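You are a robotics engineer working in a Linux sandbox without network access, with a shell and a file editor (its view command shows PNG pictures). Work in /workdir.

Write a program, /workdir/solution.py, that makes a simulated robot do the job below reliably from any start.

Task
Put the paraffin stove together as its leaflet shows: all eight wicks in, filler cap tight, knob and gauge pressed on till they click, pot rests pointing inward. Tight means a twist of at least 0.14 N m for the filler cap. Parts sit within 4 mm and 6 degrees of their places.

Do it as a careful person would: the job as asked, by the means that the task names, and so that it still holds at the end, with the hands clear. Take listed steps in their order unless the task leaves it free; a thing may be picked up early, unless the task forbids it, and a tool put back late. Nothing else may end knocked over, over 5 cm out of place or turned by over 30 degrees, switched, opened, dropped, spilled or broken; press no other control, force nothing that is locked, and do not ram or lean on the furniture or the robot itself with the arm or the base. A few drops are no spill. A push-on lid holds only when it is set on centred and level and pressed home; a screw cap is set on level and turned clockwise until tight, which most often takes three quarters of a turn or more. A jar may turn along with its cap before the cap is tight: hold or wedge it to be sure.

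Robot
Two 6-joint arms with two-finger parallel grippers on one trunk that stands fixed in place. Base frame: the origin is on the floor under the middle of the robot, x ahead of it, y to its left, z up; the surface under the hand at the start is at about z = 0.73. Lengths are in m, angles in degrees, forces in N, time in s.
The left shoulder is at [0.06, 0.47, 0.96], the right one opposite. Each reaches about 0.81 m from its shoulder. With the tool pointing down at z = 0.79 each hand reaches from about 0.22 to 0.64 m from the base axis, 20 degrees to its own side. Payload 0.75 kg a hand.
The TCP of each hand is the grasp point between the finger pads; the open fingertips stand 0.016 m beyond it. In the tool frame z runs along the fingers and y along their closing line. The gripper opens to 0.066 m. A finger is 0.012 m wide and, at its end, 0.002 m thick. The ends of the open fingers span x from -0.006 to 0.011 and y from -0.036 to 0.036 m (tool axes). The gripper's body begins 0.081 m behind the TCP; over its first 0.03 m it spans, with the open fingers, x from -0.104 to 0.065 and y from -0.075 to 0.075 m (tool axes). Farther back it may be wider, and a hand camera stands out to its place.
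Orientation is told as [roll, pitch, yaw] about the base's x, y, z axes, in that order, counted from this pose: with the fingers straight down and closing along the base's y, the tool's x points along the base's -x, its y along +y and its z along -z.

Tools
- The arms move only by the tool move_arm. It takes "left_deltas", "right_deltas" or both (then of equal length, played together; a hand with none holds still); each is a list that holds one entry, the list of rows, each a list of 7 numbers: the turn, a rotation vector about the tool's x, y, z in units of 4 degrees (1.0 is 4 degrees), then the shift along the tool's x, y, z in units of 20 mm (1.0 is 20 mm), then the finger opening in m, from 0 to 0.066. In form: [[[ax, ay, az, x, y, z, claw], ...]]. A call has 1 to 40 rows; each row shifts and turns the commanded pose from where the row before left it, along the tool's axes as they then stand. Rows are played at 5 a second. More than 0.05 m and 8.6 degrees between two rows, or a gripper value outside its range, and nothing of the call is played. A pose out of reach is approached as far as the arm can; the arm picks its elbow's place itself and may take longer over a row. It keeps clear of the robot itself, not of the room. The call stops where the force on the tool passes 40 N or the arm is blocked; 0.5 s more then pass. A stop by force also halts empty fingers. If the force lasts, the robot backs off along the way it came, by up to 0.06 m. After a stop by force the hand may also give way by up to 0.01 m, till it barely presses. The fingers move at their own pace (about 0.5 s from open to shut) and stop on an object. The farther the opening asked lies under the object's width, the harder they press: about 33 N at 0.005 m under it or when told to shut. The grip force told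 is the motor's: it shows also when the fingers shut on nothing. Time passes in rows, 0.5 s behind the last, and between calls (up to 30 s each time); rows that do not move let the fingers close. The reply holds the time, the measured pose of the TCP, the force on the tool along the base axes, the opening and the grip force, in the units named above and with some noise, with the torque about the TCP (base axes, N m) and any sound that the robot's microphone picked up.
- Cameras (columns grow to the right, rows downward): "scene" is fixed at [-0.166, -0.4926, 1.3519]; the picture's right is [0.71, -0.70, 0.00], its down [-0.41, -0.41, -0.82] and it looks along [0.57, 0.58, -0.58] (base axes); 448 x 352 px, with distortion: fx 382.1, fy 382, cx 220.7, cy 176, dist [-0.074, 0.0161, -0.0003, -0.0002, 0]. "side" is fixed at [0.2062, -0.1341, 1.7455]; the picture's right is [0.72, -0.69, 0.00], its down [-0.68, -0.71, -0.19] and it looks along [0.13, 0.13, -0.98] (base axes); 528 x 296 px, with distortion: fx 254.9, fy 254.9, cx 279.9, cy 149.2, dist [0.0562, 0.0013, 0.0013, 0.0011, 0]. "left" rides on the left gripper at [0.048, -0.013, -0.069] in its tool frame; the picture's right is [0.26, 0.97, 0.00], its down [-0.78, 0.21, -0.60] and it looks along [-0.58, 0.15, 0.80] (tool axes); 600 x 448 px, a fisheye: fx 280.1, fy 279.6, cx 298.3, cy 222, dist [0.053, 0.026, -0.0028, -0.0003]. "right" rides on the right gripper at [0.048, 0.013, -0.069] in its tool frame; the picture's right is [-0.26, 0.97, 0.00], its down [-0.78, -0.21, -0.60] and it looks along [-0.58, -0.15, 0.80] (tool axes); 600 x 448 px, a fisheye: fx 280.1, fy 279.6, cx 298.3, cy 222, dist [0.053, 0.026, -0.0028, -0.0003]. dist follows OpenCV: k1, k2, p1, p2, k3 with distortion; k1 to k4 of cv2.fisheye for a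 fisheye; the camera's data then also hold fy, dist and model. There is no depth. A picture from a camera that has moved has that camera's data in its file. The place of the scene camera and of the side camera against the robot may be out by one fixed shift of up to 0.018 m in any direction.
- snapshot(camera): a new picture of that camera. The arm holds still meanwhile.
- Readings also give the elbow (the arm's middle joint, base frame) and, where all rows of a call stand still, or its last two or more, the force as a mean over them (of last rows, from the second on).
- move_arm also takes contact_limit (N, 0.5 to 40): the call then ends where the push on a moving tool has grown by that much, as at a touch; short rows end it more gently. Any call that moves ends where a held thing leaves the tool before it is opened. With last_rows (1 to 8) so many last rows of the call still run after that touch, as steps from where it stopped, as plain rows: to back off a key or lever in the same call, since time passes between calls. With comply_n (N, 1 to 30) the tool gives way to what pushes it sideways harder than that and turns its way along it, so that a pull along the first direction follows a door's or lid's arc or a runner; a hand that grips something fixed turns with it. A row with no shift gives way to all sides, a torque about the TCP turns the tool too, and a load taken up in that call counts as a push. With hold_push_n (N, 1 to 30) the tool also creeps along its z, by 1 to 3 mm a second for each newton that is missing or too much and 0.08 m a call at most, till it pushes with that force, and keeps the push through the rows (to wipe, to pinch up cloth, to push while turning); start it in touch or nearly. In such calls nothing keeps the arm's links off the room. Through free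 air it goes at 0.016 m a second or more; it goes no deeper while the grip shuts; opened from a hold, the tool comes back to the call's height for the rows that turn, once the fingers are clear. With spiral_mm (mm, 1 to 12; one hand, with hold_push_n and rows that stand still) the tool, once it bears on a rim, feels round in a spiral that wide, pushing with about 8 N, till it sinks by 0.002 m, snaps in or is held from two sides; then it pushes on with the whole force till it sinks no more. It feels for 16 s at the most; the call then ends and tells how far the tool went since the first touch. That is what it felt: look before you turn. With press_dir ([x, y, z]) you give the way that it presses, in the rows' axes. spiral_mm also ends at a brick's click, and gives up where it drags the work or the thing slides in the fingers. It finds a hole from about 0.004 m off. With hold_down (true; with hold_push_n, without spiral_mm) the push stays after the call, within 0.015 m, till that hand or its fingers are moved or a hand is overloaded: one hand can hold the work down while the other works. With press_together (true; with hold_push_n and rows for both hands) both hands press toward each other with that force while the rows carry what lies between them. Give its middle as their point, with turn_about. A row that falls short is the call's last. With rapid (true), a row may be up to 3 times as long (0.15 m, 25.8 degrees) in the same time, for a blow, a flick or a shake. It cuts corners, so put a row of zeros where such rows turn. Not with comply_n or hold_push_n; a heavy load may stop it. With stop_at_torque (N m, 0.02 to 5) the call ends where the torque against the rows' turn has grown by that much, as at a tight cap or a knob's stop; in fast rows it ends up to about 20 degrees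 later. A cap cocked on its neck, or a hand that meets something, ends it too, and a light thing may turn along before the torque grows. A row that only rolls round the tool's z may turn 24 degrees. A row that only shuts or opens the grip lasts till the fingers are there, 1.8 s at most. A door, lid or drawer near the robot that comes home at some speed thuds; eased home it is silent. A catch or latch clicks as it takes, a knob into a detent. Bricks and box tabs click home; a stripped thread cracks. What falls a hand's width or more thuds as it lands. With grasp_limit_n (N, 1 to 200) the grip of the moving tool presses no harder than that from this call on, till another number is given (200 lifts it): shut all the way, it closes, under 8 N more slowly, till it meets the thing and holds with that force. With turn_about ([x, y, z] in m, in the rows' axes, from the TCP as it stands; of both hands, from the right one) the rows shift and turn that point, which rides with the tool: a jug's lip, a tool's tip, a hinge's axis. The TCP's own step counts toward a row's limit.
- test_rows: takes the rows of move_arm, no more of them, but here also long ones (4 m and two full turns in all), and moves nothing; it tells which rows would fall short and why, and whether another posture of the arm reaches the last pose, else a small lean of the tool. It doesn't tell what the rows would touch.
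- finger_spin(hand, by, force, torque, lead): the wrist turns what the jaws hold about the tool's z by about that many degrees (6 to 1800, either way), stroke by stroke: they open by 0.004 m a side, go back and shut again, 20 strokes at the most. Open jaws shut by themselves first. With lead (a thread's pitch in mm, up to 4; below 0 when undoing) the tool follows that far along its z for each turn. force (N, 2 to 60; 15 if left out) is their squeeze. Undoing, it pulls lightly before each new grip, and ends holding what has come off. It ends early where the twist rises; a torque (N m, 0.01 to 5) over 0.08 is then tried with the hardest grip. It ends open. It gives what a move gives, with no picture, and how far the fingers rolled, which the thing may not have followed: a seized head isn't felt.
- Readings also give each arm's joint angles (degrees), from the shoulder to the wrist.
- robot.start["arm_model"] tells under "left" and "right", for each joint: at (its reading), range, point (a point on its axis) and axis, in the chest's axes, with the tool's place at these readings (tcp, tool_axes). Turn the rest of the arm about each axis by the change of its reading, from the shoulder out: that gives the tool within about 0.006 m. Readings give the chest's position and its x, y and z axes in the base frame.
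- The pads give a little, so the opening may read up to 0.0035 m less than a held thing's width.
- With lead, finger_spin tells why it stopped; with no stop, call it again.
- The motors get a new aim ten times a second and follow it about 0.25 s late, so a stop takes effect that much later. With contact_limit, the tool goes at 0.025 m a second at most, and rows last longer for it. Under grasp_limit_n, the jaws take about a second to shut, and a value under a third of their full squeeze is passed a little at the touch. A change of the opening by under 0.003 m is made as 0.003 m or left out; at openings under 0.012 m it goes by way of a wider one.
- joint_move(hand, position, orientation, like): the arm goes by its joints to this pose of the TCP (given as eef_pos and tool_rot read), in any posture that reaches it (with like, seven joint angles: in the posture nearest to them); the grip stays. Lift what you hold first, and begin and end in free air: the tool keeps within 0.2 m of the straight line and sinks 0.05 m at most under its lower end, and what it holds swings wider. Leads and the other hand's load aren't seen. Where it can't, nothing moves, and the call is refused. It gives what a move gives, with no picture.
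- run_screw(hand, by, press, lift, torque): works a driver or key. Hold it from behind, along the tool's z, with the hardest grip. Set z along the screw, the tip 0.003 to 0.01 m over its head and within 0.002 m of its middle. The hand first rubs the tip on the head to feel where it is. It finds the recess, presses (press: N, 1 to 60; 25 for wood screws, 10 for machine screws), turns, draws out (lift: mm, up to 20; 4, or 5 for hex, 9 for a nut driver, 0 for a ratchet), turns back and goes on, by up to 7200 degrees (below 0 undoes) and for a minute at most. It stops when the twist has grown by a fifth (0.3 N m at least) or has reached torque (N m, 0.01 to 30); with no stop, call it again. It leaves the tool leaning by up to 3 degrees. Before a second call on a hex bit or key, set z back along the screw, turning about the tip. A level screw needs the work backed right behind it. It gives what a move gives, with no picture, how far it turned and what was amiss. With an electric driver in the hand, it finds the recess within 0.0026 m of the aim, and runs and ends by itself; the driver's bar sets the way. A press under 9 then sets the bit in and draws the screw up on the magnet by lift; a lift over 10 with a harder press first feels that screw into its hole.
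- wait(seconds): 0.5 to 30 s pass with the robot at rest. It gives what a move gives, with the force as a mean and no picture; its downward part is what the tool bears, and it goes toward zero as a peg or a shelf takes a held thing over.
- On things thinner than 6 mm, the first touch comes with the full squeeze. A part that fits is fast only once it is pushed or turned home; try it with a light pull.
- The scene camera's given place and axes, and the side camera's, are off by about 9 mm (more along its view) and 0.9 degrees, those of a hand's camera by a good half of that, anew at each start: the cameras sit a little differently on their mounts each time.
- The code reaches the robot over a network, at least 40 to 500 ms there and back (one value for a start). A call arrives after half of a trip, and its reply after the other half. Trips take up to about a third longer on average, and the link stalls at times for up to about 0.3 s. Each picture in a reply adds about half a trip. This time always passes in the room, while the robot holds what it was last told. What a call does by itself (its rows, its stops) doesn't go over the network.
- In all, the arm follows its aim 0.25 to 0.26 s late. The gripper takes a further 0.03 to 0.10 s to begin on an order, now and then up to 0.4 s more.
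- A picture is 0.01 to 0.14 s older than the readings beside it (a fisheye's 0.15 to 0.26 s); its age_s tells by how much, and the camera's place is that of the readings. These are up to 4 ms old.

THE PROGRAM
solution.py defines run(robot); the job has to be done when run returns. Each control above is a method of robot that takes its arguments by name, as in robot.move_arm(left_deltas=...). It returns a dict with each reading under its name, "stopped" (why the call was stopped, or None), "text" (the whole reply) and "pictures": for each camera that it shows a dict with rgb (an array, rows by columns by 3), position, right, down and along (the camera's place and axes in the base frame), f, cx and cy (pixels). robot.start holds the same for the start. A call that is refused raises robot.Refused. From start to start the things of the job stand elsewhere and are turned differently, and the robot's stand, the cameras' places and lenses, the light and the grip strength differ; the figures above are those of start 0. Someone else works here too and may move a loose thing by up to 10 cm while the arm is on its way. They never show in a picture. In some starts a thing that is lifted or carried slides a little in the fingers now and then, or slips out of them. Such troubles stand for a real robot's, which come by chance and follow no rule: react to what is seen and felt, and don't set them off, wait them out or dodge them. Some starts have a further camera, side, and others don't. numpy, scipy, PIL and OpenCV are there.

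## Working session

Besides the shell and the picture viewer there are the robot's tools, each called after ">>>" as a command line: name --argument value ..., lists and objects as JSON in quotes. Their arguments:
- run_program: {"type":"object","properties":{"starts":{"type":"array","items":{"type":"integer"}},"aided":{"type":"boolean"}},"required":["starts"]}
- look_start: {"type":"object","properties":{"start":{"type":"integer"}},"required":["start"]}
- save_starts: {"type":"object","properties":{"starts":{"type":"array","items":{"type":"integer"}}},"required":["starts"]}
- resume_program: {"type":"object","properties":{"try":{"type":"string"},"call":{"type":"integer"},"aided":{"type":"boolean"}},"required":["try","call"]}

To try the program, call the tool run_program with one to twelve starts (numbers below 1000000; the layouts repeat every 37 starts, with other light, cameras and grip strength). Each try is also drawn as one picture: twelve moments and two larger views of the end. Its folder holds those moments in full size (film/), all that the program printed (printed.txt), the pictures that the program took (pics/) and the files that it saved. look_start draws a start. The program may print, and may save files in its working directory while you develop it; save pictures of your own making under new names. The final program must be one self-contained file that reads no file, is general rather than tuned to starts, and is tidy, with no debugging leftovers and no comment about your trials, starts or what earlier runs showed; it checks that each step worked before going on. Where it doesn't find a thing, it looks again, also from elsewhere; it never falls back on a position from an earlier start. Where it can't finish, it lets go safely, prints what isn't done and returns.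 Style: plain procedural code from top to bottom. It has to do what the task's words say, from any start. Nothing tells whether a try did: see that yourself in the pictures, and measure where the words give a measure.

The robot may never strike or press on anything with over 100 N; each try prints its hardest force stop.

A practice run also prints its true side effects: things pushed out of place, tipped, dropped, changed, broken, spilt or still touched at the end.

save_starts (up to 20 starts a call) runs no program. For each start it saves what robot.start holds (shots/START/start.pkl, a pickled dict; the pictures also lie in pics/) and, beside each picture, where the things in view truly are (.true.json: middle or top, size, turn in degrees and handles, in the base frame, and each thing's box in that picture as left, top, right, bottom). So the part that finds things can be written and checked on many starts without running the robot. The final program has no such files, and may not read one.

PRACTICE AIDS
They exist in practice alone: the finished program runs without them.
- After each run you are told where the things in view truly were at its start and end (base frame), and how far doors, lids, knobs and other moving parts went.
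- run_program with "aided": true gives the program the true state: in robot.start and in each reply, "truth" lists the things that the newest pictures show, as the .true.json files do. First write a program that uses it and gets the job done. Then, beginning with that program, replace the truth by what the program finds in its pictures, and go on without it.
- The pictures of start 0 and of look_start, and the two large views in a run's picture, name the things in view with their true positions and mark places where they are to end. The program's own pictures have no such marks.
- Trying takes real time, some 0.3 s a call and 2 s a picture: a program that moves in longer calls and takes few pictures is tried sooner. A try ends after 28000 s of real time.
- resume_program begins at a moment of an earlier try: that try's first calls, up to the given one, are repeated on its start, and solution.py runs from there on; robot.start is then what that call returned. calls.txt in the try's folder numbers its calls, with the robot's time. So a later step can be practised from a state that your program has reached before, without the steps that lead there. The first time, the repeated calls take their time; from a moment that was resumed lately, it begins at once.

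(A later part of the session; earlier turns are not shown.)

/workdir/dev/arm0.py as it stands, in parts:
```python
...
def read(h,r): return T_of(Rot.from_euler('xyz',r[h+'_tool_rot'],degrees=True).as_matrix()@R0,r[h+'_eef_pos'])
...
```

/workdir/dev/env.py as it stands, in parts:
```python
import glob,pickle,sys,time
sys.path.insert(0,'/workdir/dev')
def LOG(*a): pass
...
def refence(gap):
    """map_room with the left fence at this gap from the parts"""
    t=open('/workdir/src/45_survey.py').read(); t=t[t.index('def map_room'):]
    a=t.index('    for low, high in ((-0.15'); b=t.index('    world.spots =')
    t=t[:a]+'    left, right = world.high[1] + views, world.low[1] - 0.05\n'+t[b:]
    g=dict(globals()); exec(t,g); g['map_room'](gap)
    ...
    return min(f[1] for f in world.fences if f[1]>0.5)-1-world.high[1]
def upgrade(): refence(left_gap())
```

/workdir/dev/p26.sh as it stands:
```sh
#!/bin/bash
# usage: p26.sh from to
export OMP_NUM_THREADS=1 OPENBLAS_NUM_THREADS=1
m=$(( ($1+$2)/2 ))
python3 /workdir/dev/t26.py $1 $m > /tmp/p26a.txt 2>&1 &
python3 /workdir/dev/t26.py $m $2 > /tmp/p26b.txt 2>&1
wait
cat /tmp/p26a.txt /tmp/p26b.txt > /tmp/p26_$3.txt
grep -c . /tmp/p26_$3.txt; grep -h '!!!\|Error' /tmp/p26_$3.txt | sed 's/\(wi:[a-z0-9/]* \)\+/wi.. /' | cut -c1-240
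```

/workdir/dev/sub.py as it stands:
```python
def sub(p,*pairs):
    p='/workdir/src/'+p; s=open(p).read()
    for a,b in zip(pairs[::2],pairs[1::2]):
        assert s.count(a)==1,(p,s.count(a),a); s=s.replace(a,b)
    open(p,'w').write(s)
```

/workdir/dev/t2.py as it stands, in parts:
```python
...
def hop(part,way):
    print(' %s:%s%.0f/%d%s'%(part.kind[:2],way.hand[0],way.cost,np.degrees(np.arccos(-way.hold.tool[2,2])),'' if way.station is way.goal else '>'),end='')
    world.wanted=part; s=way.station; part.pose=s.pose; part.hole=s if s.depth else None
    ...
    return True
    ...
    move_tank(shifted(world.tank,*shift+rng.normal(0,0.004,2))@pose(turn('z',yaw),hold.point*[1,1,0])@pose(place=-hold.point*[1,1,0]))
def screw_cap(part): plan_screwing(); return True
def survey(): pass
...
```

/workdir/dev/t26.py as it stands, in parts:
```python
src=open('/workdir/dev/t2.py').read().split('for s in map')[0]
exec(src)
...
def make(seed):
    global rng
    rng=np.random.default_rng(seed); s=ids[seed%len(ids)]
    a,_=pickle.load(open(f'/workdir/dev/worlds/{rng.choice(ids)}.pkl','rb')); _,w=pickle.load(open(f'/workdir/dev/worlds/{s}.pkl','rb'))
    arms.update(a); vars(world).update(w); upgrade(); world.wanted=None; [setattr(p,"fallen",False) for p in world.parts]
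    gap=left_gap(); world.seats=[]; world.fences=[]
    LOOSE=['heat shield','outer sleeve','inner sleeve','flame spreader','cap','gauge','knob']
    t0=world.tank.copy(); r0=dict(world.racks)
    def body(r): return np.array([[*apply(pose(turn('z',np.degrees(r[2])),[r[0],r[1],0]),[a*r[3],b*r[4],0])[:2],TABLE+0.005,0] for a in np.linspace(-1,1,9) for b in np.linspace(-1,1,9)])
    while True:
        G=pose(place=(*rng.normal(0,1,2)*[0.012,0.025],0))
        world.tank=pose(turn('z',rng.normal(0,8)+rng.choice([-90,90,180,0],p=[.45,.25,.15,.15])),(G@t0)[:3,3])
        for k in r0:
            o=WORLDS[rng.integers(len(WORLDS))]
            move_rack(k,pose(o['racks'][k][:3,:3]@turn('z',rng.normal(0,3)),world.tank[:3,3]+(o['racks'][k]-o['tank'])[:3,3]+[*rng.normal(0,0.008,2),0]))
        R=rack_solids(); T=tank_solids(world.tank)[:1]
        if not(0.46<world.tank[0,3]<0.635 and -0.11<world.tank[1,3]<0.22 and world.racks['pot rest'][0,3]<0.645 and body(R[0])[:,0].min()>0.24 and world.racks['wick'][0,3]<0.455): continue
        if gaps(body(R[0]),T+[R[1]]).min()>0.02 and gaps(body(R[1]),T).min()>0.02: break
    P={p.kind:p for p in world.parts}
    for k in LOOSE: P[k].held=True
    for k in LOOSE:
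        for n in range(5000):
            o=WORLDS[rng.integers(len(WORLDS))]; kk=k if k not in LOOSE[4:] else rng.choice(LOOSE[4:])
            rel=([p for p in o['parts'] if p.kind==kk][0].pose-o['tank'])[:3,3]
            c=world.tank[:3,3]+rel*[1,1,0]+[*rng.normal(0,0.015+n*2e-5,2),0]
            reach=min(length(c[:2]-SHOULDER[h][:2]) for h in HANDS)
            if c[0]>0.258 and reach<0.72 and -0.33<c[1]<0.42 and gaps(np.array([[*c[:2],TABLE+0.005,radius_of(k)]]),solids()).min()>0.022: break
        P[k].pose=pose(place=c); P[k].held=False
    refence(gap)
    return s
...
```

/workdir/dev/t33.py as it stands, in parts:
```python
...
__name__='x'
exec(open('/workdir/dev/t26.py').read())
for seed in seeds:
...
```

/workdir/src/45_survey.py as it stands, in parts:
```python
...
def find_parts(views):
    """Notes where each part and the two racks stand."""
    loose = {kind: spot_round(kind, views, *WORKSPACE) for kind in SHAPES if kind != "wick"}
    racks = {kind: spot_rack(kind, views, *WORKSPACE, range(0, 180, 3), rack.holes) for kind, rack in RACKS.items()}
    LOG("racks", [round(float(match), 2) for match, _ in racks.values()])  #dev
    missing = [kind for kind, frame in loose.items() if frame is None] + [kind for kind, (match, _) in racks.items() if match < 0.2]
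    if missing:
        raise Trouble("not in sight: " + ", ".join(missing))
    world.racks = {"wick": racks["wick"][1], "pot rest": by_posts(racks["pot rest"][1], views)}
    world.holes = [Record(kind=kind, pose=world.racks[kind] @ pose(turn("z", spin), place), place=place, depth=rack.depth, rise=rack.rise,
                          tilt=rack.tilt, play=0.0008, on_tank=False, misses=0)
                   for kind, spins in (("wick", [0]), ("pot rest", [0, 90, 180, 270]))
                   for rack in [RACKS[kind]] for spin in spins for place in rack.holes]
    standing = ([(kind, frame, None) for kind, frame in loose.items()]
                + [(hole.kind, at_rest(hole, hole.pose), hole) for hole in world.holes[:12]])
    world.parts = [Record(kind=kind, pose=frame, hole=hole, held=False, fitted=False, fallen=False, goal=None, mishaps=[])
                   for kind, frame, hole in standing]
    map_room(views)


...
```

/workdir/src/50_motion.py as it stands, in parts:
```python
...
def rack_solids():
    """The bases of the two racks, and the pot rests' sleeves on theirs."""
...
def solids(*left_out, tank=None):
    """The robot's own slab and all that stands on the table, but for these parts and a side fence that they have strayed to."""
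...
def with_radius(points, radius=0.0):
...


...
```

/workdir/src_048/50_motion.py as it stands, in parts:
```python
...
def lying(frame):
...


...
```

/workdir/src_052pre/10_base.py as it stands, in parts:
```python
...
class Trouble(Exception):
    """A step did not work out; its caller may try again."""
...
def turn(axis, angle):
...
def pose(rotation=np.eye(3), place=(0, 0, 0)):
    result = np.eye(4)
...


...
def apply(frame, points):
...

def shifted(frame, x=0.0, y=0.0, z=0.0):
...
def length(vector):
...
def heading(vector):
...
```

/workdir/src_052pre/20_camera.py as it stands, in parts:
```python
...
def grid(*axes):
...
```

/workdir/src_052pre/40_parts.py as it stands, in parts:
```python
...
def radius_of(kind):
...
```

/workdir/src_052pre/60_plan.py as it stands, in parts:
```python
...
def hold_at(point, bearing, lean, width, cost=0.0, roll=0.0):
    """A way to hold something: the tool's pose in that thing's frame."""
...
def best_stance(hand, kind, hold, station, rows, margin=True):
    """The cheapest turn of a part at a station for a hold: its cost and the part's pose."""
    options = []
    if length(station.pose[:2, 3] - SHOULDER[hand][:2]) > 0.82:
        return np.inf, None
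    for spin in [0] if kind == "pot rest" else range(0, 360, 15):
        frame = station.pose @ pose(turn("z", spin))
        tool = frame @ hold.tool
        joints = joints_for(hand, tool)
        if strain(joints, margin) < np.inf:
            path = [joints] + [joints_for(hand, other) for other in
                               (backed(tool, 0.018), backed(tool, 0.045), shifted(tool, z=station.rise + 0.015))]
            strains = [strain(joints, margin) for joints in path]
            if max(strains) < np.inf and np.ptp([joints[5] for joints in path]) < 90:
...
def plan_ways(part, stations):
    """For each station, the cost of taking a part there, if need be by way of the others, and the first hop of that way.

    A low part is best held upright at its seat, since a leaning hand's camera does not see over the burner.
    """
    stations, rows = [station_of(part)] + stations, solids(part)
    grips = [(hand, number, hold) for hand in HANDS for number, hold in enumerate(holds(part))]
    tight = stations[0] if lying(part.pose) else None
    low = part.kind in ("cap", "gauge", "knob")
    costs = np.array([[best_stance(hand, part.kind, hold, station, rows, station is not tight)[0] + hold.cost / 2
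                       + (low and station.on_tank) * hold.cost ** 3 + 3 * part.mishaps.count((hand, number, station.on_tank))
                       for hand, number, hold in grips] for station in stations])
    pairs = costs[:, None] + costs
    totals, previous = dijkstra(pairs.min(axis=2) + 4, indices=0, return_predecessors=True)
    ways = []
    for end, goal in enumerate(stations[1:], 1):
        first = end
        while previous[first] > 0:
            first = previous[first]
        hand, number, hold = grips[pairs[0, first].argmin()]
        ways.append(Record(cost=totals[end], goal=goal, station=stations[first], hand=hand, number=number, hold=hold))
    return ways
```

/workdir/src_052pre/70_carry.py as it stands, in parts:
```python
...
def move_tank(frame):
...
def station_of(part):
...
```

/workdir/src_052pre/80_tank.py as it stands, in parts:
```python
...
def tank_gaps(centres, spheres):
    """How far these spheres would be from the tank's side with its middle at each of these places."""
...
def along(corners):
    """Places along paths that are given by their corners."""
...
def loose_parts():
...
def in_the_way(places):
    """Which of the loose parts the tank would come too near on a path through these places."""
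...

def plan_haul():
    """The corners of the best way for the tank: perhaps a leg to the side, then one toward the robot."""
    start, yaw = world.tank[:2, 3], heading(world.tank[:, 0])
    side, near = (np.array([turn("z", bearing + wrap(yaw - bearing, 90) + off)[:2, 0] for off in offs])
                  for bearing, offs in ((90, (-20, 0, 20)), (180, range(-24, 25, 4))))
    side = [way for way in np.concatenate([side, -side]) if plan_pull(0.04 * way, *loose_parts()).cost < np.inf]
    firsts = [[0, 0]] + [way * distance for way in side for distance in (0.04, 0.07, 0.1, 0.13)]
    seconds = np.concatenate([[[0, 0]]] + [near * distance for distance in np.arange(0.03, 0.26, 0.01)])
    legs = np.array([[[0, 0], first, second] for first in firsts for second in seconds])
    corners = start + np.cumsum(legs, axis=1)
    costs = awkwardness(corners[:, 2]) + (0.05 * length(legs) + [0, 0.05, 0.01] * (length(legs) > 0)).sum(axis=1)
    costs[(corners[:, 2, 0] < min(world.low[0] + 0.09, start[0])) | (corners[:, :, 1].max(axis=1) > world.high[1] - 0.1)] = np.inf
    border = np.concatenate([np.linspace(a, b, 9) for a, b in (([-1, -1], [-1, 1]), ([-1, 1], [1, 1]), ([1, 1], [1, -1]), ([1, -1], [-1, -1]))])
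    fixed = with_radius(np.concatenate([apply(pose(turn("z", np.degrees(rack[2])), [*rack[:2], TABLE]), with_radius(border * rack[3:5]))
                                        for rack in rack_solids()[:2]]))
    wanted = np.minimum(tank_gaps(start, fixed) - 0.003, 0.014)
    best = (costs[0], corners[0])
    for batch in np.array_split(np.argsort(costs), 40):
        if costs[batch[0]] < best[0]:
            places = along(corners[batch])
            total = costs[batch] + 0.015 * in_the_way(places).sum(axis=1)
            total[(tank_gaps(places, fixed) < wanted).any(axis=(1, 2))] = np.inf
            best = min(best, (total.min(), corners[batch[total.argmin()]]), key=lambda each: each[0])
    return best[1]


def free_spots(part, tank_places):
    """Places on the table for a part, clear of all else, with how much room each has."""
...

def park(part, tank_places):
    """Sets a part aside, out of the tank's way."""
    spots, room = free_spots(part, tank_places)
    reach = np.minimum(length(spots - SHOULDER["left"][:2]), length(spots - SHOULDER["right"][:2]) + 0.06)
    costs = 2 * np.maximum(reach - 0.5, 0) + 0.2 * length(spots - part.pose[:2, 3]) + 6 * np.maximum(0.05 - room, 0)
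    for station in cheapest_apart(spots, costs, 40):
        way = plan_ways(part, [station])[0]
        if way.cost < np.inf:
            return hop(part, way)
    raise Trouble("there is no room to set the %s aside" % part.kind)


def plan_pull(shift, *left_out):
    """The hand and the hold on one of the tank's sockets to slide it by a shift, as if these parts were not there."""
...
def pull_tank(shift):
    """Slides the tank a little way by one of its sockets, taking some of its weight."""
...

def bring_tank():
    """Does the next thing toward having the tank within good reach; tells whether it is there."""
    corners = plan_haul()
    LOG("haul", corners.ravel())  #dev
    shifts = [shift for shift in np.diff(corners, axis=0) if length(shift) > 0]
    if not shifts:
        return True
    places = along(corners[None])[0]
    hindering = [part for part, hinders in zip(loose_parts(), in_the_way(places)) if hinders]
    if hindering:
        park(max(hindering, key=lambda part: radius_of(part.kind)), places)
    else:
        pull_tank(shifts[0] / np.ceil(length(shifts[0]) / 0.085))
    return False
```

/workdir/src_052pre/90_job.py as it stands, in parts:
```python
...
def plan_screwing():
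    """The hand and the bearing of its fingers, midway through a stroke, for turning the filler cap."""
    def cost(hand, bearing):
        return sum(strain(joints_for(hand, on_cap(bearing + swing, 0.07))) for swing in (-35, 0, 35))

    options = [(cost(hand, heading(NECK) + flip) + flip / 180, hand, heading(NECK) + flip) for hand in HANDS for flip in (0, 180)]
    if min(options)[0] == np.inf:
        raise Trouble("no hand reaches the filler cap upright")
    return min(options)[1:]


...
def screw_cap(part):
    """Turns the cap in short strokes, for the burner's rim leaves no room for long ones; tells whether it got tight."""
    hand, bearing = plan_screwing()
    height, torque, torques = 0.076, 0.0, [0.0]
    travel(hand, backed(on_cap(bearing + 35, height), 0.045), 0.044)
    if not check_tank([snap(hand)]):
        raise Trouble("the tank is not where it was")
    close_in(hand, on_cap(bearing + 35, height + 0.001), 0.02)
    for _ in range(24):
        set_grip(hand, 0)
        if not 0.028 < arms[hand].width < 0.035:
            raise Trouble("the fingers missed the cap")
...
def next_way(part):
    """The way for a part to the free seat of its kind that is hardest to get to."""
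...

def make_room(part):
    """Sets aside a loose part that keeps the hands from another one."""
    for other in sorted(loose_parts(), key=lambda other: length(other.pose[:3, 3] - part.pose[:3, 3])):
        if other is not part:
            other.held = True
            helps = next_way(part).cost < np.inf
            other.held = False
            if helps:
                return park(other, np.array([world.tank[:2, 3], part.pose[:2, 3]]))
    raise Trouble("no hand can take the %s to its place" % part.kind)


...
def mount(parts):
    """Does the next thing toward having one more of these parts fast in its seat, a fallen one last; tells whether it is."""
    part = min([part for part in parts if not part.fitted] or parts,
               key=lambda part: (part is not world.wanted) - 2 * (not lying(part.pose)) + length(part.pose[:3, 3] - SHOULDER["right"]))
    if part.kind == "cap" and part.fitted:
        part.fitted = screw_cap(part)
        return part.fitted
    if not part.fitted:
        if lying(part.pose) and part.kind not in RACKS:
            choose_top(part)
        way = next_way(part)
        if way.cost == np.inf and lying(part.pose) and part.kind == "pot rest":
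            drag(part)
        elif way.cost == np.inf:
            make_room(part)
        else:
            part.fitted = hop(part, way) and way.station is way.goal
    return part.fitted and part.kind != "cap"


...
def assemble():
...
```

```bash
cd /workdir; cp src_052pre/45_survey.py src_052pre/50_motion.py src/; cat > /tmp/e2.py <<'EOF'
import sys; sys.path.insert(0,'/workdir/dev')
from sub import sub
sub('45_survey.py','fitted=False, fallen=False, goal=None, mishaps=[])','fitted=False, fallen=False, cramped=False, goal=None, mishaps=[])')
sub('60_plan.py','tight = stations[0] if lying(part.pose) else None','tight = stations[0] if lying(part.pose) or part.cramped else None')
sub('80_tank.py',
'''def plan_haul():
''',
'''def fouling(corners):
    """Which of these paths take the tank too near a rack, or out of the room that the parts stood in."""
    start, places = world.tank[:2, 3], along(corners)
    border = np.concatenate([np.linspace(a, b, 9) for a, b in (([-1, -1], [-1, 1]), ([-1, 1], [1, 1]), ([1, 1], [1, -1]), ([1, -1], [-1, -1]))])
    fixed = with_radius(np.concatenate([apply(pose(turn("z", np.degrees(rack[2])), [*rack[:2], TABLE]), with_radius(border * rack[3:5]))
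                                        for rack in rack_solids()[:2]]))
    low, high = np.minimum(world.low + 0.09, start), np.maximum([world.back - 0.15, world.high[1] - 0.1], start)
    return ((tank_gaps(places, fixed) < np.minimum(tank_gaps(start, fixed) - 0.003, 0.014)).any(axis=(1, 2))
            | ((places < low) | (places > high)).any(axis=(1, 2)))


def plan_haul():
''',
'''    costs[(corners[:, 2, 0] < min(world.low[0] + 0.09, start[0])) | (corners[:, :, 1].max(axis=1) > world.high[1] - 0.1)] = np.inf
    border = np.concatenate([np.linspace(a, b, 9) for a, b in (([-1, -1], [-1, 1]), ([-1, 1], [1, 1]), ([1, 1], [1, -1]), ([1, -1], [-1, -1]))])
    fixed = with_radius(np.concatenate([apply(pose(turn("z", np.degrees(rack[2])), [*rack[:2], TABLE]), with_radius(border * rack[3:5]))
                                        for rack in rack_solids()[:2]]))
    wanted = np.minimum(tank_gaps(start, fixed) - 0.003, 0.014)
''','',
'''            places = along(corners[batch])
            total = costs[batch] + 0.015 * in_the_way(places).sum(axis=1)
            total[(tank_gaps(places, fixed) < wanted).any(axis=(1, 2))] = np.inf
''',
'''            total = costs[batch] + 0.015 * in_the_way(along(corners[batch])).sum(axis=1)
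            total[fouling(corners[batch])] = np.inf
''',
'''def bring_tank():
    """Does the next thing toward having the tank within good reach; tells whether it is there."""
    corners = plan_haul()
    LOG("haul", corners.ravel())  #dev
''',
'''def haul(corners):
    """Does the next thing toward having the tank at the end of a path; tells whether it is there."""
    LOG("haul", corners.ravel())  #dev
''',
'''    return False
''',
'''    return False


def bring_tank():
    return haul(plan_haul())


def shift_tank(difficulty):
    """Works toward a nearby place for the tank at which a step can be done; tells whether there is one."""
    start, options = world.tank, []
    for bearing, off, distance in grid(range(0, 360, 90), (-20, 0, 20), (0.04, 0.08)):
        shift = distance * turn("z", heading(start[:, 0]) + bearing + off)[:2, 0]
        corners = start[:2, 3] + np.outer([0, 0, 1], shift)
        if not fouling(corners[None])[0] and plan_pull(shift, *loose_parts()).cost < np.inf:
            effort = 4 * in_the_way(along(corners[None])[0]).sum() + abs(off) / 20
            move_tank(shifted(start, *shift))
            options.append((effort + difficulty(), corners))
            move_tank(start)
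    cost, corners = min(options, key=lambda each: each[0], default=(np.inf, None))
    if cost < np.inf:
        haul(corners)
    return cost < np.inf
''')
sub('90_job.py',
'''    """The hand and the bearing of its fingers, midway through a stroke, for turning the filler cap."""''',
'''    """The cost of turning the filler cap, the hand for it and the bearing of its fingers midway through a stroke."""''',
'''    options = [(cost(hand, heading(NECK) + flip) + flip / 180, hand, heading(NECK) + flip) for hand in HANDS for flip in (0, 180)]
    if min(options)[0] == np.inf:
        raise Trouble("no hand reaches the filler cap upright")
    return min(options)[1:]
''',
'''    return min((cost(hand, heading(NECK) + flip) + flip / 180, hand, heading(NECK) + flip) for hand in HANDS for flip in (0, 180))
''',
'''    hand, bearing = plan_screwing()
''','''    _, hand, bearing = plan_screwing()
''',
'''    """Sets aside a loose part that keeps the hands from another one."""''',
'''    """Where no hand can take a part to its seat: sets another part aside, shifts the tank, or makes do with less room."""''',
'''    raise Trouble("no hand can take the %s to its place" % part.kind)
''',
'''    if not shift_tank(lambda: next_way(part).cost):
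        if part.cramped:
            raise Trouble("no hand can take the %s to its place" % part.kind)
        part.cramped = True
''',
'''    if part.kind == "cap" and part.fitted:
''',
'''    if part.kind == "cap" and plan_screwing()[0] == np.inf:
        if not shift_tank(lambda: plan_screwing()[0]):
            raise Trouble("no hand reaches the filler cap upright")
        return False
    if part.kind == "cap" and part.fitted:
''')
EOF
python3 /tmp/e2.py
sed -i 's/^def upgrade(): refence(left_gap())/def upgrade():\n    refence(left_gap())\n    for p in world.parts: p.cramped=False/' dev/env.py
python3 - <<'EOF'
s=open('/workdir/dev/t26.py').read()
s=s.replace("and world.racks['pot rest'][0,3]<0.645","and world.racks['pot rest'][0,3]<0.645 and (seed<300 or length(world.racks['pot rest'][:2,3]-SHOULDER['right'][:2])<0.67)")
open('/workdir/dev/t26.py','w').write(s)
s=open('/workdir/dev/t2.py').read()
s=s.replace("def screw_cap(part): plan_screwing(); return True","def screw_cap(part): return True")
open('/workdir/dev/t2.py','w').write(s)
EOF
export OMP_NUM_THREADS=1 OPENBLAS_NUM_THREADS=1
(for s in 1 8 80 121 130 150 179 297 11; do python3 dev/t26.py $s $((s+1)); done > /tmp/a.txt 2>&1 &
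for s in 52 82 123 205 272 232 53 285; do python3 dev/t26.py $s $((s+1)); done > /tmp/b.txt 2>&1; wait); cat /tmp/a.txt /tmp/b.txt | sed 's/\(wi:[a-z0-9/]* \)\+/wi.. /'
```

```text
1 45 [0.52 0.02] 86 fl:l4/0 ca:r4/0 ga:l4/0 Pl8 Pl0 Pl0 Pl0 ca:r26/40> ca:l16/40> ca:l6/19 ga:l4/0 kn:l5/19 wi.. in:l4/0 ou:l4/0 he:l4/0 fl:l4/0 po:r10/19> po:l4/0 po:r8/52 po:r6/29 po:r9/52 -> [0.37 0.02] (41s)
8 52 [0.59 0.05] -3 ou:l4/0 fl:l4/0 ca:l4/0 kn:r5/19 ga:r4/10 Pl16 Pl0 Pr16 Pl0 ca:l16/19 Pl0 ga:r8/0> ga:l4/10 kn:r5/19 wi.. in:l4/0 ou:l4/0 he:l4/0 fl:l4/0 po:r14/29> po:l8/19 po:r23/59> po:l7/29 po:r22/35> po:r10/59 po:r18/35> po:r5/29 -> [0.46 0.11] (37s)
80 50 [0.51 0.02] 88 fl:l5/10 ca:r4/10 Pl8 Pl0 Pl0 ca:r8/0> ca:l4/0 ga:r10/10> ga:l4/0 kn:r5/10 wi.. in:l4/0 ou:l4/0 he:l4/0 fl:l5/10 po:r10/19> po:l5/0 po:r10/19> po:l5/10 po:r9/52 po:r5/19 -> [0.39 0.1 ] (41s)
121 54 [0.49 0.05] 96 fl:l5/0 ca:l4/0 kn:l5/0 Pl0 Pl0 ca:l4/0 Pl0 ga:r9/10> ga:l4/0 kn:l7/19 wi.. in:l4/10 ou:l4/0 he:l4/0 fl:l5/10 po:r12/50> po:l4/0 po:r10/59 po:r8/50 po:r8/52 -> [0.45 0.06] (41s)
130 63 [0.58 0.02] -178 he:l4/0 fl:l4/0 in:r4/10 ca:r5/10 ga:l4/0 Pl24 ou:l4/0 Pl16 Pl0 Pl0 ca:r8/0> ca:l4/0 ga:l5/10 kn:l7/19 wi.. in:r6/29 ou:l5/10 he:l4/10 fl:l6/10 po:r19/29> po:l13/52> po:l5/10 po:r13/0> po:r9/52 po:r11/59 po:r10/52 -> [0.48 0.05] (37s)
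150 46 [ 0.6  -0.09] 103 he:l9/40 ou:l4/0 fl:r4/0 in:l4/0 kn:r4/0 ga:r4/0 Pl48 Pl24 Pr16 Pr0 Pl0 ca:r9/0> ca:l5/10 ga:r10/29 kn:r13/29 wi.. in:l5/10 ou:l5/10 he:l4/10 fl:r7/29 po:r14/40> po:l8/50 po:r11/29> po:l5/10 po:r6/40 po:r7/40 -> [0.47 0.05] (42s)
179 75 [0.62 0.03] -75 fl:l4/0 ca:l5/19 ga:l5/0 Pr32 Pr24 Pl8 ca:l5/10 Pl0 ga:l7/19 kn:l4/0 wi.. in:l4/10 ou:l4/0 he:l6/29 fl:l5/10 po:r12/40> po:l4/0 po:r10/59 po:r17/52> po:r7/40 po:r9/52 -> [0.43 0.06] (23s)
297 45 [0.54 0.05] -83 ca:l4/0 Pl8 Pl0 ca:l5/10 Pl0 ga:r10/0> ga:l6/19 kn:l4/0 wi.. in:l4/10 ou:l4/0 he:l4/0 fl:l5/10 po:r18/59> po:l9/52 po:r14/29> po:l9/52 po:r9/59 po:r8/52 -> [0.45 0.08] (48s)
11 55 [0.61 0.09] -94 fl:l6/19 in:l4/0 ca:l4/0 ga:l5/0 Pl32 Pl8 Pl0 Pl0 ca:l4/0 ga:l5/0 kn:l5/0 wi.. in:l4/0 ou:l4/0 he:l4/0 fl:l6/19 po:r11/29> po:l5/10 po:r11/29> po:l5/10 po:r10/68 po:r8/52 -> [0.37 0.13] (11s)
52 59 [0.58 0.12] -79 ga:l4/0 Pl8 Pl0 ca:r10/19 ga:l7/19 kn:l4/0 wi.. in:l4/10 ou:l4/0 he:l4/0 fl:l5/10 po:l17/50> po:l9/52 po:r15/59> po:l6/40 po:r18/40> po:r8/52 po:r12/68 -> [0.5  0.12] (40s)
82 52 [0.63 0.05] 99 fl:l4/0 in:l4/0 ca:l4/0 kn:l4/0 Pl32 Pl8 Pl0 ca:l4/0 ga:r16/29> ga:l7/19 kn:l7/19 wi.. in:l4/10 ou:l4/0 he:l4/0 fl:l5/10 po:r13/50> po:l4/0 po:r10/59 po:r18/52> po:r8/50 po:r10/52 -> [0.43 0.06] (21s)
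123 56 [0.58 0.19] 98 ca:l5/0 Pl0 ca:l5/0 ga:l4/0 kn:r13/29> kn:l6/19 wi.. in:l4/0 ou:l4/0 he:l4/0 fl:l4/0 po:l14/52> po:l5/29 po:l12/52> po:l4/0 po:l10/52 po:r19/59> po:l8/52 -> [0.5  0.18] (30s)
205 64 [0.61 0.09] -86 ou:l4/0 fl:l4/0 in:l4/0 kn:l4/0 Pl24 Pl8 Pl0 Pl0 ca:r5/19 ga:r10/29 kn:l4/0 wi.. in:l4/0 ou:l4/0 he:l4/10 fl:l4/0 po:r11/29> po:l5/0 po:r11/40> po:l5/0 po:r10/59 po:r12/68 -> [0.39 0.16] (31s)
272 57 [0.56 0.06] -79 he:l4/0 fl:l5/10 ga:l5/10 Pl8 ou:l4/0 Pl0 Pl0 Pl0 !!! no hand can take the cap to its place -> [0.35 0.09] (42s)
232 54 [0.47 0.11] 91 !!! no hand can take the cap to its place -> [0.47 0.11] (49s)
53 60 [0.55 0.03] -97 fl:l4/0 in:l4/0 ca:l4/0 kn:l4/10 Pl8 Pl0 Pl0 ca:l4/0 !!! no hand can take the gauge to its place -> [0.38 0.06] (37s)
285 70 [0.62 0.15] 88 he:l4/0 ou:l4/0 fl:l6/19 kn:l5/10 ga:l4/0 Pl24 Pl0 Pl0 Pl0 Pl0 !!! no hand can take the cap to its place -> [0.38 0.17] (47s)
```

```bash
cd /workdir; cat > /tmp/e3.py <<'EOF'
import sys; sys.path.insert(0,'/workdir/dev')
from sub import sub
sub('60_plan.py','else range(0, 360, 15):','else range(0, 360, 15 if margin else 5):')
sub('90_job.py',
'''def make_room(part):
''','''def difficulty(part):
    return next_way(part).cost + (plan_screwing()[0] if part.kind == "cap" else 0)


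def make_room(part):
''',
'helps = next_way(part).cost < np.inf','helps = difficulty(part) < np.inf',
'shift_tank(lambda: next_way(part).cost)','shift_tank(lambda: difficulty(part))',
'''        if not shift_tank(lambda: plan_screwing()[0]):
            raise Trouble("no hand reaches the filler cap upright")
        return False
    if part.kind == "cap" and part.fitted:
''','''        make_room(part)
    elif part.kind == "cap" and part.fitted:
''',
'''        return part.fitted
    if not part.fitted:
''','''        return part.fitted
    elif not part.fitted:
''')
sub('80_tank.py','def shift_tank(difficulty):','def shift_tank(step_cost):','effort + difficulty()','effort + step_cost()')
EOF
python3 /tmp/e3.py; grep -n "def mount" -A24 src/90_job.py; dev/p26.sh 300 600 b
```

```text
167:def mount(parts):
168-    """Does the next thing toward having one more of these parts fast in its seat, a fallen one last; tells whether it is."""
169-    part = min([part for part in parts if not part.fitted] or parts,
170-               key=lambda part: (part is not world.wanted) - 2 * (not lying(part.pose)) + length(part.pose[:3, 3] - SHOULDER["right"]))
171-    if part.kind == "cap" and plan_screwing()[0] == np.inf:
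172-        make_room(part)
173-    elif part.kind == "cap" and part.fitted:
174-        part.fitted = screw_cap(part)
175-        return part.fitted
176-    elif not part.fitted:
177-        if lying(part.pose) and part.kind not in RACKS:
178-            choose_top(part)
179-        way = next_way(part)
180-        if way.cost == np.inf and lying(part.pose) and part.kind == "pot rest":
181-            drag(part)
182-        elif way.cost == np.inf:
183-            make_room(part)
184-        else:
185-            part.fitted = hop(part, way) and way.station is way.goal
186-    return part.fitted and part.kind != "cap"
187-
188-
189-def resting_place(hand):
190-    """The handiest free station for a hand's load as it is held; a slender part needs a hole to stay upright."""
191-    part = arms[hand].load
Still running in the background as job /tmp/bash_jobs.1000/a48c611ca59f (pid 17676).
```

```bash
ls /tmp/bash_jobs.1000/a48c611ca59f; cat /tmp/bash_jobs.1000/a48c611ca59f/rc 2>/dev/null; wc -l /tmp/p26a.txt /tmp/p26b.txt; pgrep -af t26.py; grep -h '!!!\|Error' /tmp/p26a.txt /tmp/p26b.txt | sed 's/\(wi:[a-z0-9/]* \)\+/wi.. /' | cut -c1-240
```

```text
pid
stderr
stdout
waiter
  129 /tmp/p26a.txt
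  113 /tmp/p26b.txt
  242 total
396 70 [0.63 0.15] 3 fl:l4/0 ca:l4/0 ga:l7/29 Pl8 Pl0 Pl0 ca:l4/0 ga:l9/29 !!! no hand can take the knob to its place -> [0.42 0.16] (32s)
399 73 [0.51 0.08] -4 fl:l4/0 ca:l5/0 ga:l5/0 Pl0 Pl0 Pl0 ca:l5/0 ga:l5/0 !!! no hand can take the knob to its place -> [0.34 0.09] (53s)
470 70 [0.62 0.17] 8 he:l4/0 ou:l4/0 fl:l4/0 ca:l5/10 ga:l4/0 Pl8 Pl0 Pl0 Pl0 ca:l5/10 ga:l4/0 kn:l4/0 wi.. in:l4/0 ou:l4/0 he:l4/0 fl:l4/0 po:r13/50> po:l5/0 po:r13/59> po:l5/0 po:r13/59> po:l4/0 !!! no hand can take the pot rest to its pl
552 78 [ 0.49 -0.05] 78 ou:l4/0 fl:l4/0 Pr0 Pl0 Pl0 ca:r6/19 he:l4/0 he:l4/0 he:l4/0 he:l4/0 he:l4/0 he:l4/0 he:l4/0 he:l4/0 he:l4/0 he:l4/0 he:l4/0 he:l4/0 he:l4/0 he:l4/0 he:l4/0 he:l4/0 he:l4/0 he:l4/0 he:l4/0 he:l4/0 he:l4/0 he:l4/0 he:
```

```bash
cd /workdir; while pgrep -f t26.py >/dev/null; do sleep 5; done; grep -h '!!!\|Error' /tmp/p26_b.txt | sed 's/\(wi:[a-z0-9/]* \)\+/wi.. /' | cut -c1-200; wc -l /tmp/p26_b.txt
```

```text
396 70 [0.63 0.15] 3 fl:l4/0 ca:l4/0 ga:l7/29 Pl8 Pl0 Pl0 ca:l4/0 ga:l9/29 !!! no hand can take the knob to its place -> [0.42 0.16] (32s)
399 73 [0.51 0.08] -4 fl:l4/0 ca:l5/0 ga:l5/0 Pl0 Pl0 Pl0 ca:l5/0 ga:l5/0 !!! no hand can take the knob to its place -> [0.34 0.09] (53s)
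438 75 [0.58 0.06] -7 fl:l4/0 ca:l4/10 ga:l4/0 Pl8 he:l4/0 ou:l4/0 fl:l5/0 Pl0 Pl0 Pl0 Pl8 Pl0 Pl0 ca:l4/0 ga:l4/0 !!! no hand can take the knob to its place -> [0.39 0.13] (88s)
470 70 [0.62 0.17] 8 he:l4/0 ou:l4/0 fl:l4/0 ca:l5/10 ga:l4/0 Pl8 Pl0 Pl0 Pl0 ca:l5/10 ga:l4/0 kn:l4/0 wi.. in:l4/0 ou:l4/0 he:l4/0 fl:l4/0 po:r13/50> po:l5/0 po:r13/59> po:l5/0 po:r13/59> po:l4/0 !!!
552 78 [ 0.49 -0.05] 78 ou:l4/0 fl:l4/0 Pr0 Pl0 Pl0 ca:r6/19 he:l4/0 he:l4/0 he:l4/0 he:l4/0 he:l4/0 he:l4/0 he:l4/0 he:l4/0 he:l4/0 he:l4/0 he:l4/0 he:l4/0 he:l4/0 he:l4/0 he:l4/0 he:l4/0 he:l4/0 he:
300 /tmp/p26_b.txt
```

```bash
cd /workdir; export OMP_NUM_THREADS=1; sed -i 's/    kind=\[k for k in (.gauge.,/    msg+=" "+(world.wanted.kind if "keeps" in msg else "")\n    kind=[k for k in ("gauge",/' dev/t27.py; python3 dev/t27.py 396 399 438 470 552
```

```text
396 !!! no hand can take the knob to its place
    False [ 0.69 -0.16] 0 
    True [0.34 0.1 ] -6 l0:0.0 l1:0.0 l2:0.0 l3:0.1 l4:0.1 l5:0.3 l6:0.7 l7:1.0 r0:1.5 r4:0.0 r5:0.0 r6:0.1 r7:0.3
399 !!! no hand can take the knob to its place
    False [ 0.64 -0.09] 0 
    True [0.26 0.03] -4 l0:0.0 l1:0.0 l2:0.0 l3:0.1 l4:0.3 l5:1.3 l6:2.1 r0:0.2 r1:0.3 r2:0.0 r3:0.0 r4:0.0 r5:0.4 r6:0.3 r7:2.5
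438 !!! no hand can take the knob to its place
    False [ 0.64 -0.23] 0 
    True [0.31 0.07] -7 l0:0.0 l1:0.0 l2:0.0 l3:0.1 l4:0.1 l5:0.3 l6:0.8 l7:1.2 r0:0.5 r1:1.2 r3:0.1 r4:0.0 r5:0.0 r6:0.1 r7:0.4
470 !!! no hand can take the pot rest to its place
    False [ 0.67 -0.1 ] 77 
    True [0.41 0.13] 93 l0:0.4 l1:0.7 l2:0.9 l3:1.1 l4:1.3 l5:1.3 l11:0.5 l12:0.0 l13:0.0 l14:0.0 l15:0.0 l16:0.1 l17:0.6 l27:1.0 l29:
552 !!! keeps failing
    False [0.46 0.16] 0 l0:0.2 l1:0.0 l2:0.0 l3:0.0 l4:0.1 l5:0.5 l6:1.7 l8:0.2 l9:0.0 l10:0.0 l11:0.0 l12:0.1 l13:0.4 l14:1.5
    True [0.33 0.02] 63 l0:0.3 l1:0.0 l2:0.0 l3:0.0 l4:0.1 l5:0.3 l6:1.4 l8:0.3 l9:0.0 l10:0.0 l11:0.0 l12:0.1 l13:0.3 l14:1.3 r0:0.3 
```

View /workdir/v/m.jpg

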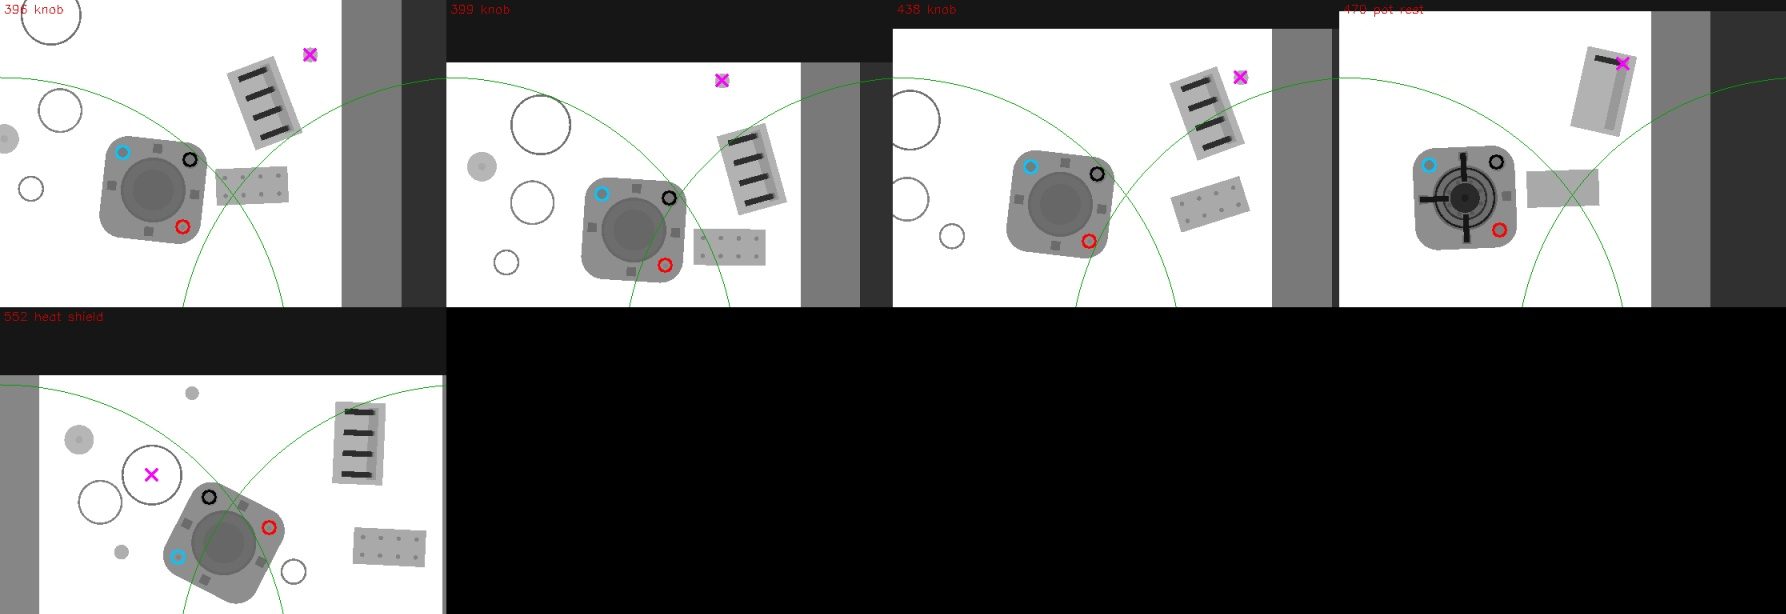

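```bash
cd /workdir; cat > dev/t34.py <<'EOF'
import sys,io,contextlib
seeds=list(map(int,sys.argv[1:]))
__name__='x'
exec(open('/workdir/dev/t26.py').read())
def shift_tank(f): return False
for seed in seeds:
    make(seed)
    try:
        with contextlib.redirect_stdout(io.StringIO()): assemble()
        print(seed,'OK'); continue
    except Trouble as e: msg=str(e)
    part=[p for p in world.parts if p.kind in msg and not p.fitted][0]
    print(seed,part.pose[:2,3],heading(part.pose[:,0]),'back',world.back,'right',world.low[1]-0.05)
    st=station_of(part)
    for name,rows in (('all',solids(part)),('nofence',solids(part)[4:])):
      for margin in (True,False):
        out=[]
        for hand in HANDS:
          for (pt,w,tag) in [([0.002,0,0.134],0.01,'top')]+[([0,0,h],0.009,'%d'%(h*1000)) for h in (0.113,0.098,0.086,0.07)]:
           for bearing in (0,180,90,-90):
            if tag=='top' and bearing%180: continue
            L=[]
            for lean in range(-60,91,5):
              for roll in (0,180):
                c=best_stance(hand,'pot rest',hold_at(pt,bearing,lean,w,roll=roll),st,rows,margin)[0]
                if c<np.inf: L.append('%d%s'%(lean,'*'*(roll>0)))
            if L: out.append('%s %s b%d: %s |'%(hand[0],tag,bearing,','.join(L)))
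        print('  ',name,margin,' '.join(out))
EOF
python3 dev/t34.py 470 172 59
```

```text
470 [ 0.67 -0.1 ] 77.4568183474241 back 0.7786754654864755 right -0.1583034379162889
   all True 
   all False 
   nofence True 
   nofence False 
172 [ 0.69 -0.11] 79.13221941693806 back 0.735754530905735 right -0.23907894184690365
   all True 
   all False 
   nofence True 
   nofence False 
59 [ 0.66 -0.03] 81.756938238199 back 0.7192141847574874 right -0.1460493727528533
   all True 
   all False 
   nofence True 
   nofence False 
```

```bash
cd /workdir; cat > /tmp/e4.py <<'EOF'
import sys; sys.path.insert(0,'/workdir/dev')
from sub import sub
sub('80_tank.py',
'''def park(part, tank_places):
    """Sets a part aside, out of the tank's way."""
    spots, room = free_spots(part, tank_places)
''','''def park(part, tank_places, step_cost=lambda: 0):
    """Sets a part aside, out of the tank's way and where a step can still be done; tells whether there is such a place."""
    start, (spots, room) = part.pose, free_spots(part, tank_places)
''',
'''        way = plan_ways(part, [station])[0]
        if way.cost < np.inf:
            return hop(part, way)
    raise Trouble("there is no room to set the %s aside" % part.kind)
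''','''        way, part.pose = plan_ways(part, [station])[0], station.pose
        suits, part.pose = way.cost < np.inf and step_cost() < np.inf, start
        if suits:
            hop(part, way)
            return True
    return False
''',
'''    if hindering:
        park(max(hindering, key=lambda part: radius_of(part.kind)), places)
    else:
        pull_tank(shifts[0] / np.ceil(length(shifts[0]) / 0.085))
''','''    if not hindering:
        pull_tank(shifts[0] / np.ceil(length(shifts[0]) / 0.085))
    elif not any(park(part, places) for part in sorted(hindering, key=lambda part: -radius_of(part.kind))):
        raise Trouble("there is no room to clear the tank's way")
''')
sub('90_job.py',
'''            if helps:
                return park(other, np.array([world.tank[:2, 3], part.pose[:2, 3]]))
''','''            if helps and park(other, np.array([world.tank[:2, 3], part.pose[:2, 3]]), lambda: difficulty(part)):
                return
''')
EOF
python3 /tmp/e4.py; export OMP_NUM_THREADS=1; python3 dev/t26.py 552 553 | sed 's/\(wi:[a-z0-9/]* \)\+/wi.. /' & python3 dev/t2.py 74 50 | sed 's/\(wi:[a-z0-9/]* \)\+/wi.. /'; wait; ls runs | grep 051; grep -h "TROUBLE\|again: pot\|DROP\|drop" runs/051_*/log.txt | cut -c1-170 | head -70
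```

```text
552 78 [ 0.49 -0.05] 78 ou:l4/0 fl:l4/0 Pr0 Pl0 Pl0 ca:r6/19 he:l9/40 ga:l12/40> ga:l4/10 kn:l6/10 wi.. in:r4/10 ou:l4/0 he:r4/0 fl:l4/0 po:r9/40 po:r9/0> po:l5/19 po:r10/0> po:l6/19 po:r9/52 -> [0.33 0.02] (13s)
74 [ 0.55 -0.05] ou:l4/0 ca:l5/0 kn:l5/10 Pr8 Pr0 Pr0 ca:l4/0 ga:r4/0 kn:l5/10 wi.. in:l4/10 ou:l5/10 he:l4/0 fl:l5/10 po:r6/19 po:r6/29 po:r7/19 po:r17/35> po:r4/0 -> [ 0.36 -0.02] (8s)
50 [0.51 0.04] ca:l4/0 kn:l4/10 Pl0 Pl0 ca:l4/0 ga:l19/40 kn:l4/0 wi.. in:l4/0 ou:l4/0 he:l4/0 fl:l5/0 po:r9/19> po:l4/0 po:r8/52 po:r5/19 po:r8/52 -> [0.39 0.04] (8s)
051_start1004
051_start1005
051_start1006
051_start1007
051_start1008
051_start1009
051_start1010
051_start1011
 125 DROP inner sleeve 3
 127 TROUBLE the left arm was stopped: dropped
 176 DROP inner sleeve 2
 178 TROUBLE the left arm was stopped: dropped
 270 DROP outer sleeve 5
 272 TROUBLE the left arm was stopped: dropped
 346 DROP heat shield 5
 348 TROUBLE the left arm was stopped: dropped
 429 DROP pot rest 4
 431 TROUBLE the left arm was stopped: dropped
 463 again: pot rest [ 0.464 -0.055  0.76 ] [ 0.388  0.901 -0.195] False
 469 again: pot rest [ 0.464 -0.055  0.76 ] [ 0.389  0.901 -0.193] False
 650 DROP pot rest 3
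 652 TROUBLE the right arm was stopped: dropped
 686 again: pot rest [ 0.519 -0.022  0.762] [-0.075  0.981 -0.176] False
 692 again: pot rest [ 0.518 -0.022  0.762] [-0.074  0.98  -0.183] False
 108 DROP inner sleeve 4
 110 TROUBLE the left arm was stopped: dropped
 161 TROUBLE the fingers missed the inner sleeve
 227 TROUBLE the fingers missed the inner sleeve
 279 TROUBLE no hand can take the inner sleeve to its place
 353 TROUBLE no hand can take the inner sleeve to its place
 400 TROUBLE the fingers missed the inner sleeve
 507 TROUBLE the inner sleeve is not where it was
 598 DROP outer sleeve 3
 600 TROUBLE the left arm was stopped: dropped
 678 DROP heat shield 2
 680 TROUBLE the left arm was stopped: dropped
 802 TROUBLE the right arm was stopped: stopped in row 7 (right hand): the held thing left the tool; the commanded pose is now the measured one
 836 again: pot rest [ 0.502 -0.235  0.744] [0.001 0.054 0.999] True
 850 DROP pot rest 4
 852 TROUBLE the right arm was stopped: dropped
 900 again: pot rest [ 0.405 -0.19   0.735] [ 0.778  0.628 -0.01 ] False
 906 again: pot rest [ 0.406 -0.191  0.733] [ 0.777  0.63  -0.002] False
1094 TROUBLE the left arm was stopped: stopped in row 8 (left hand): the held thing left the tool; the commanded pose is now the measured one
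1126 again: pot rest [ 0.407 -0.192  0.729] [0.758 0.651 0.044] False
1132 again: pot rest [ 0.406 -0.191  0.73 ] [0.774 0.633 0.008] False
1146 DROP pot rest 4
1148 TROUBLE the right arm was stopped: dropped
1198 again: pot rest [ 0.406 -0.19   0.735] [ 0.778  0.628 -0.024] False
1204 again: pot rest [ 0.406 -0.19   0.734] [0.743 0.662 0.096] False
1425 TROUBLE the pot rest is not where it was
1457 again: pot rest [0.31  0.031 0.786] [ 0.017 -0.006  1.   ] True
1519 TROUBLE the pot rest is not where it was
1551 again: pot rest [0.199 0.044 0.697] [ 0.153 -0.099  0.983] False
1559 TROUBLE the pot rest is not where it was
1617 TROUBLE the pot rest is not where it was
1675 TROUBLE the pot rest is not where it was
1725 again: pot rest [0.228 0.052 0.606] [ 0.047 -0.384  0.922] False
1732 again: pot rest [0.228 0.052 0.602] [ 0.049 -0.344  0.938] False
1734 TROUBLE no hand gets at the fallen pot rest
1766 again: pot rest [0.229 0.07  0.598] [ 0.045 -0.344  0.938] False
1773 again: pot rest [0.228 0.067 0.595] [ 0.047 -0.285  0.957] False
1775 TROUBLE no hand can take the pot rest to its place
1825 again: pot rest [0.182 0.026 0.883] [ 0.003 -0.093 -0.996] False
1832 again: pot rest [0.422 0.061 0.825] [-0.713 -0.695 -0.094] False
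1841 TROUBLE the pot rest is not where it was
1891 again: pot rest [ 0.585 -0.223  0.843] [ 0.591  0.249 -0.768] False
1895 again: pot rest [ 0.696 -0.265  0.862] [ 0.004  0.472 -0.882] False
1897 TROUBLE no hand gets at the fallen pot rest
 122 TROUBLE the inner sleeve is not where it was
 165 DROP inner sleeve 2
 167 TROUBLE the left arm was stopped: dropped
 232 DROP inner sleeve 2
 234 TROUBLE the left arm was stopped: dropped
 323 DROP outer sleeve 4
 325 TROUBLE the left arm was stopped: dropped
 399 DROP heat shield 5
 401 TROUBLE the left arm was stopped: dropped
 479 DROP pot rest 4
```

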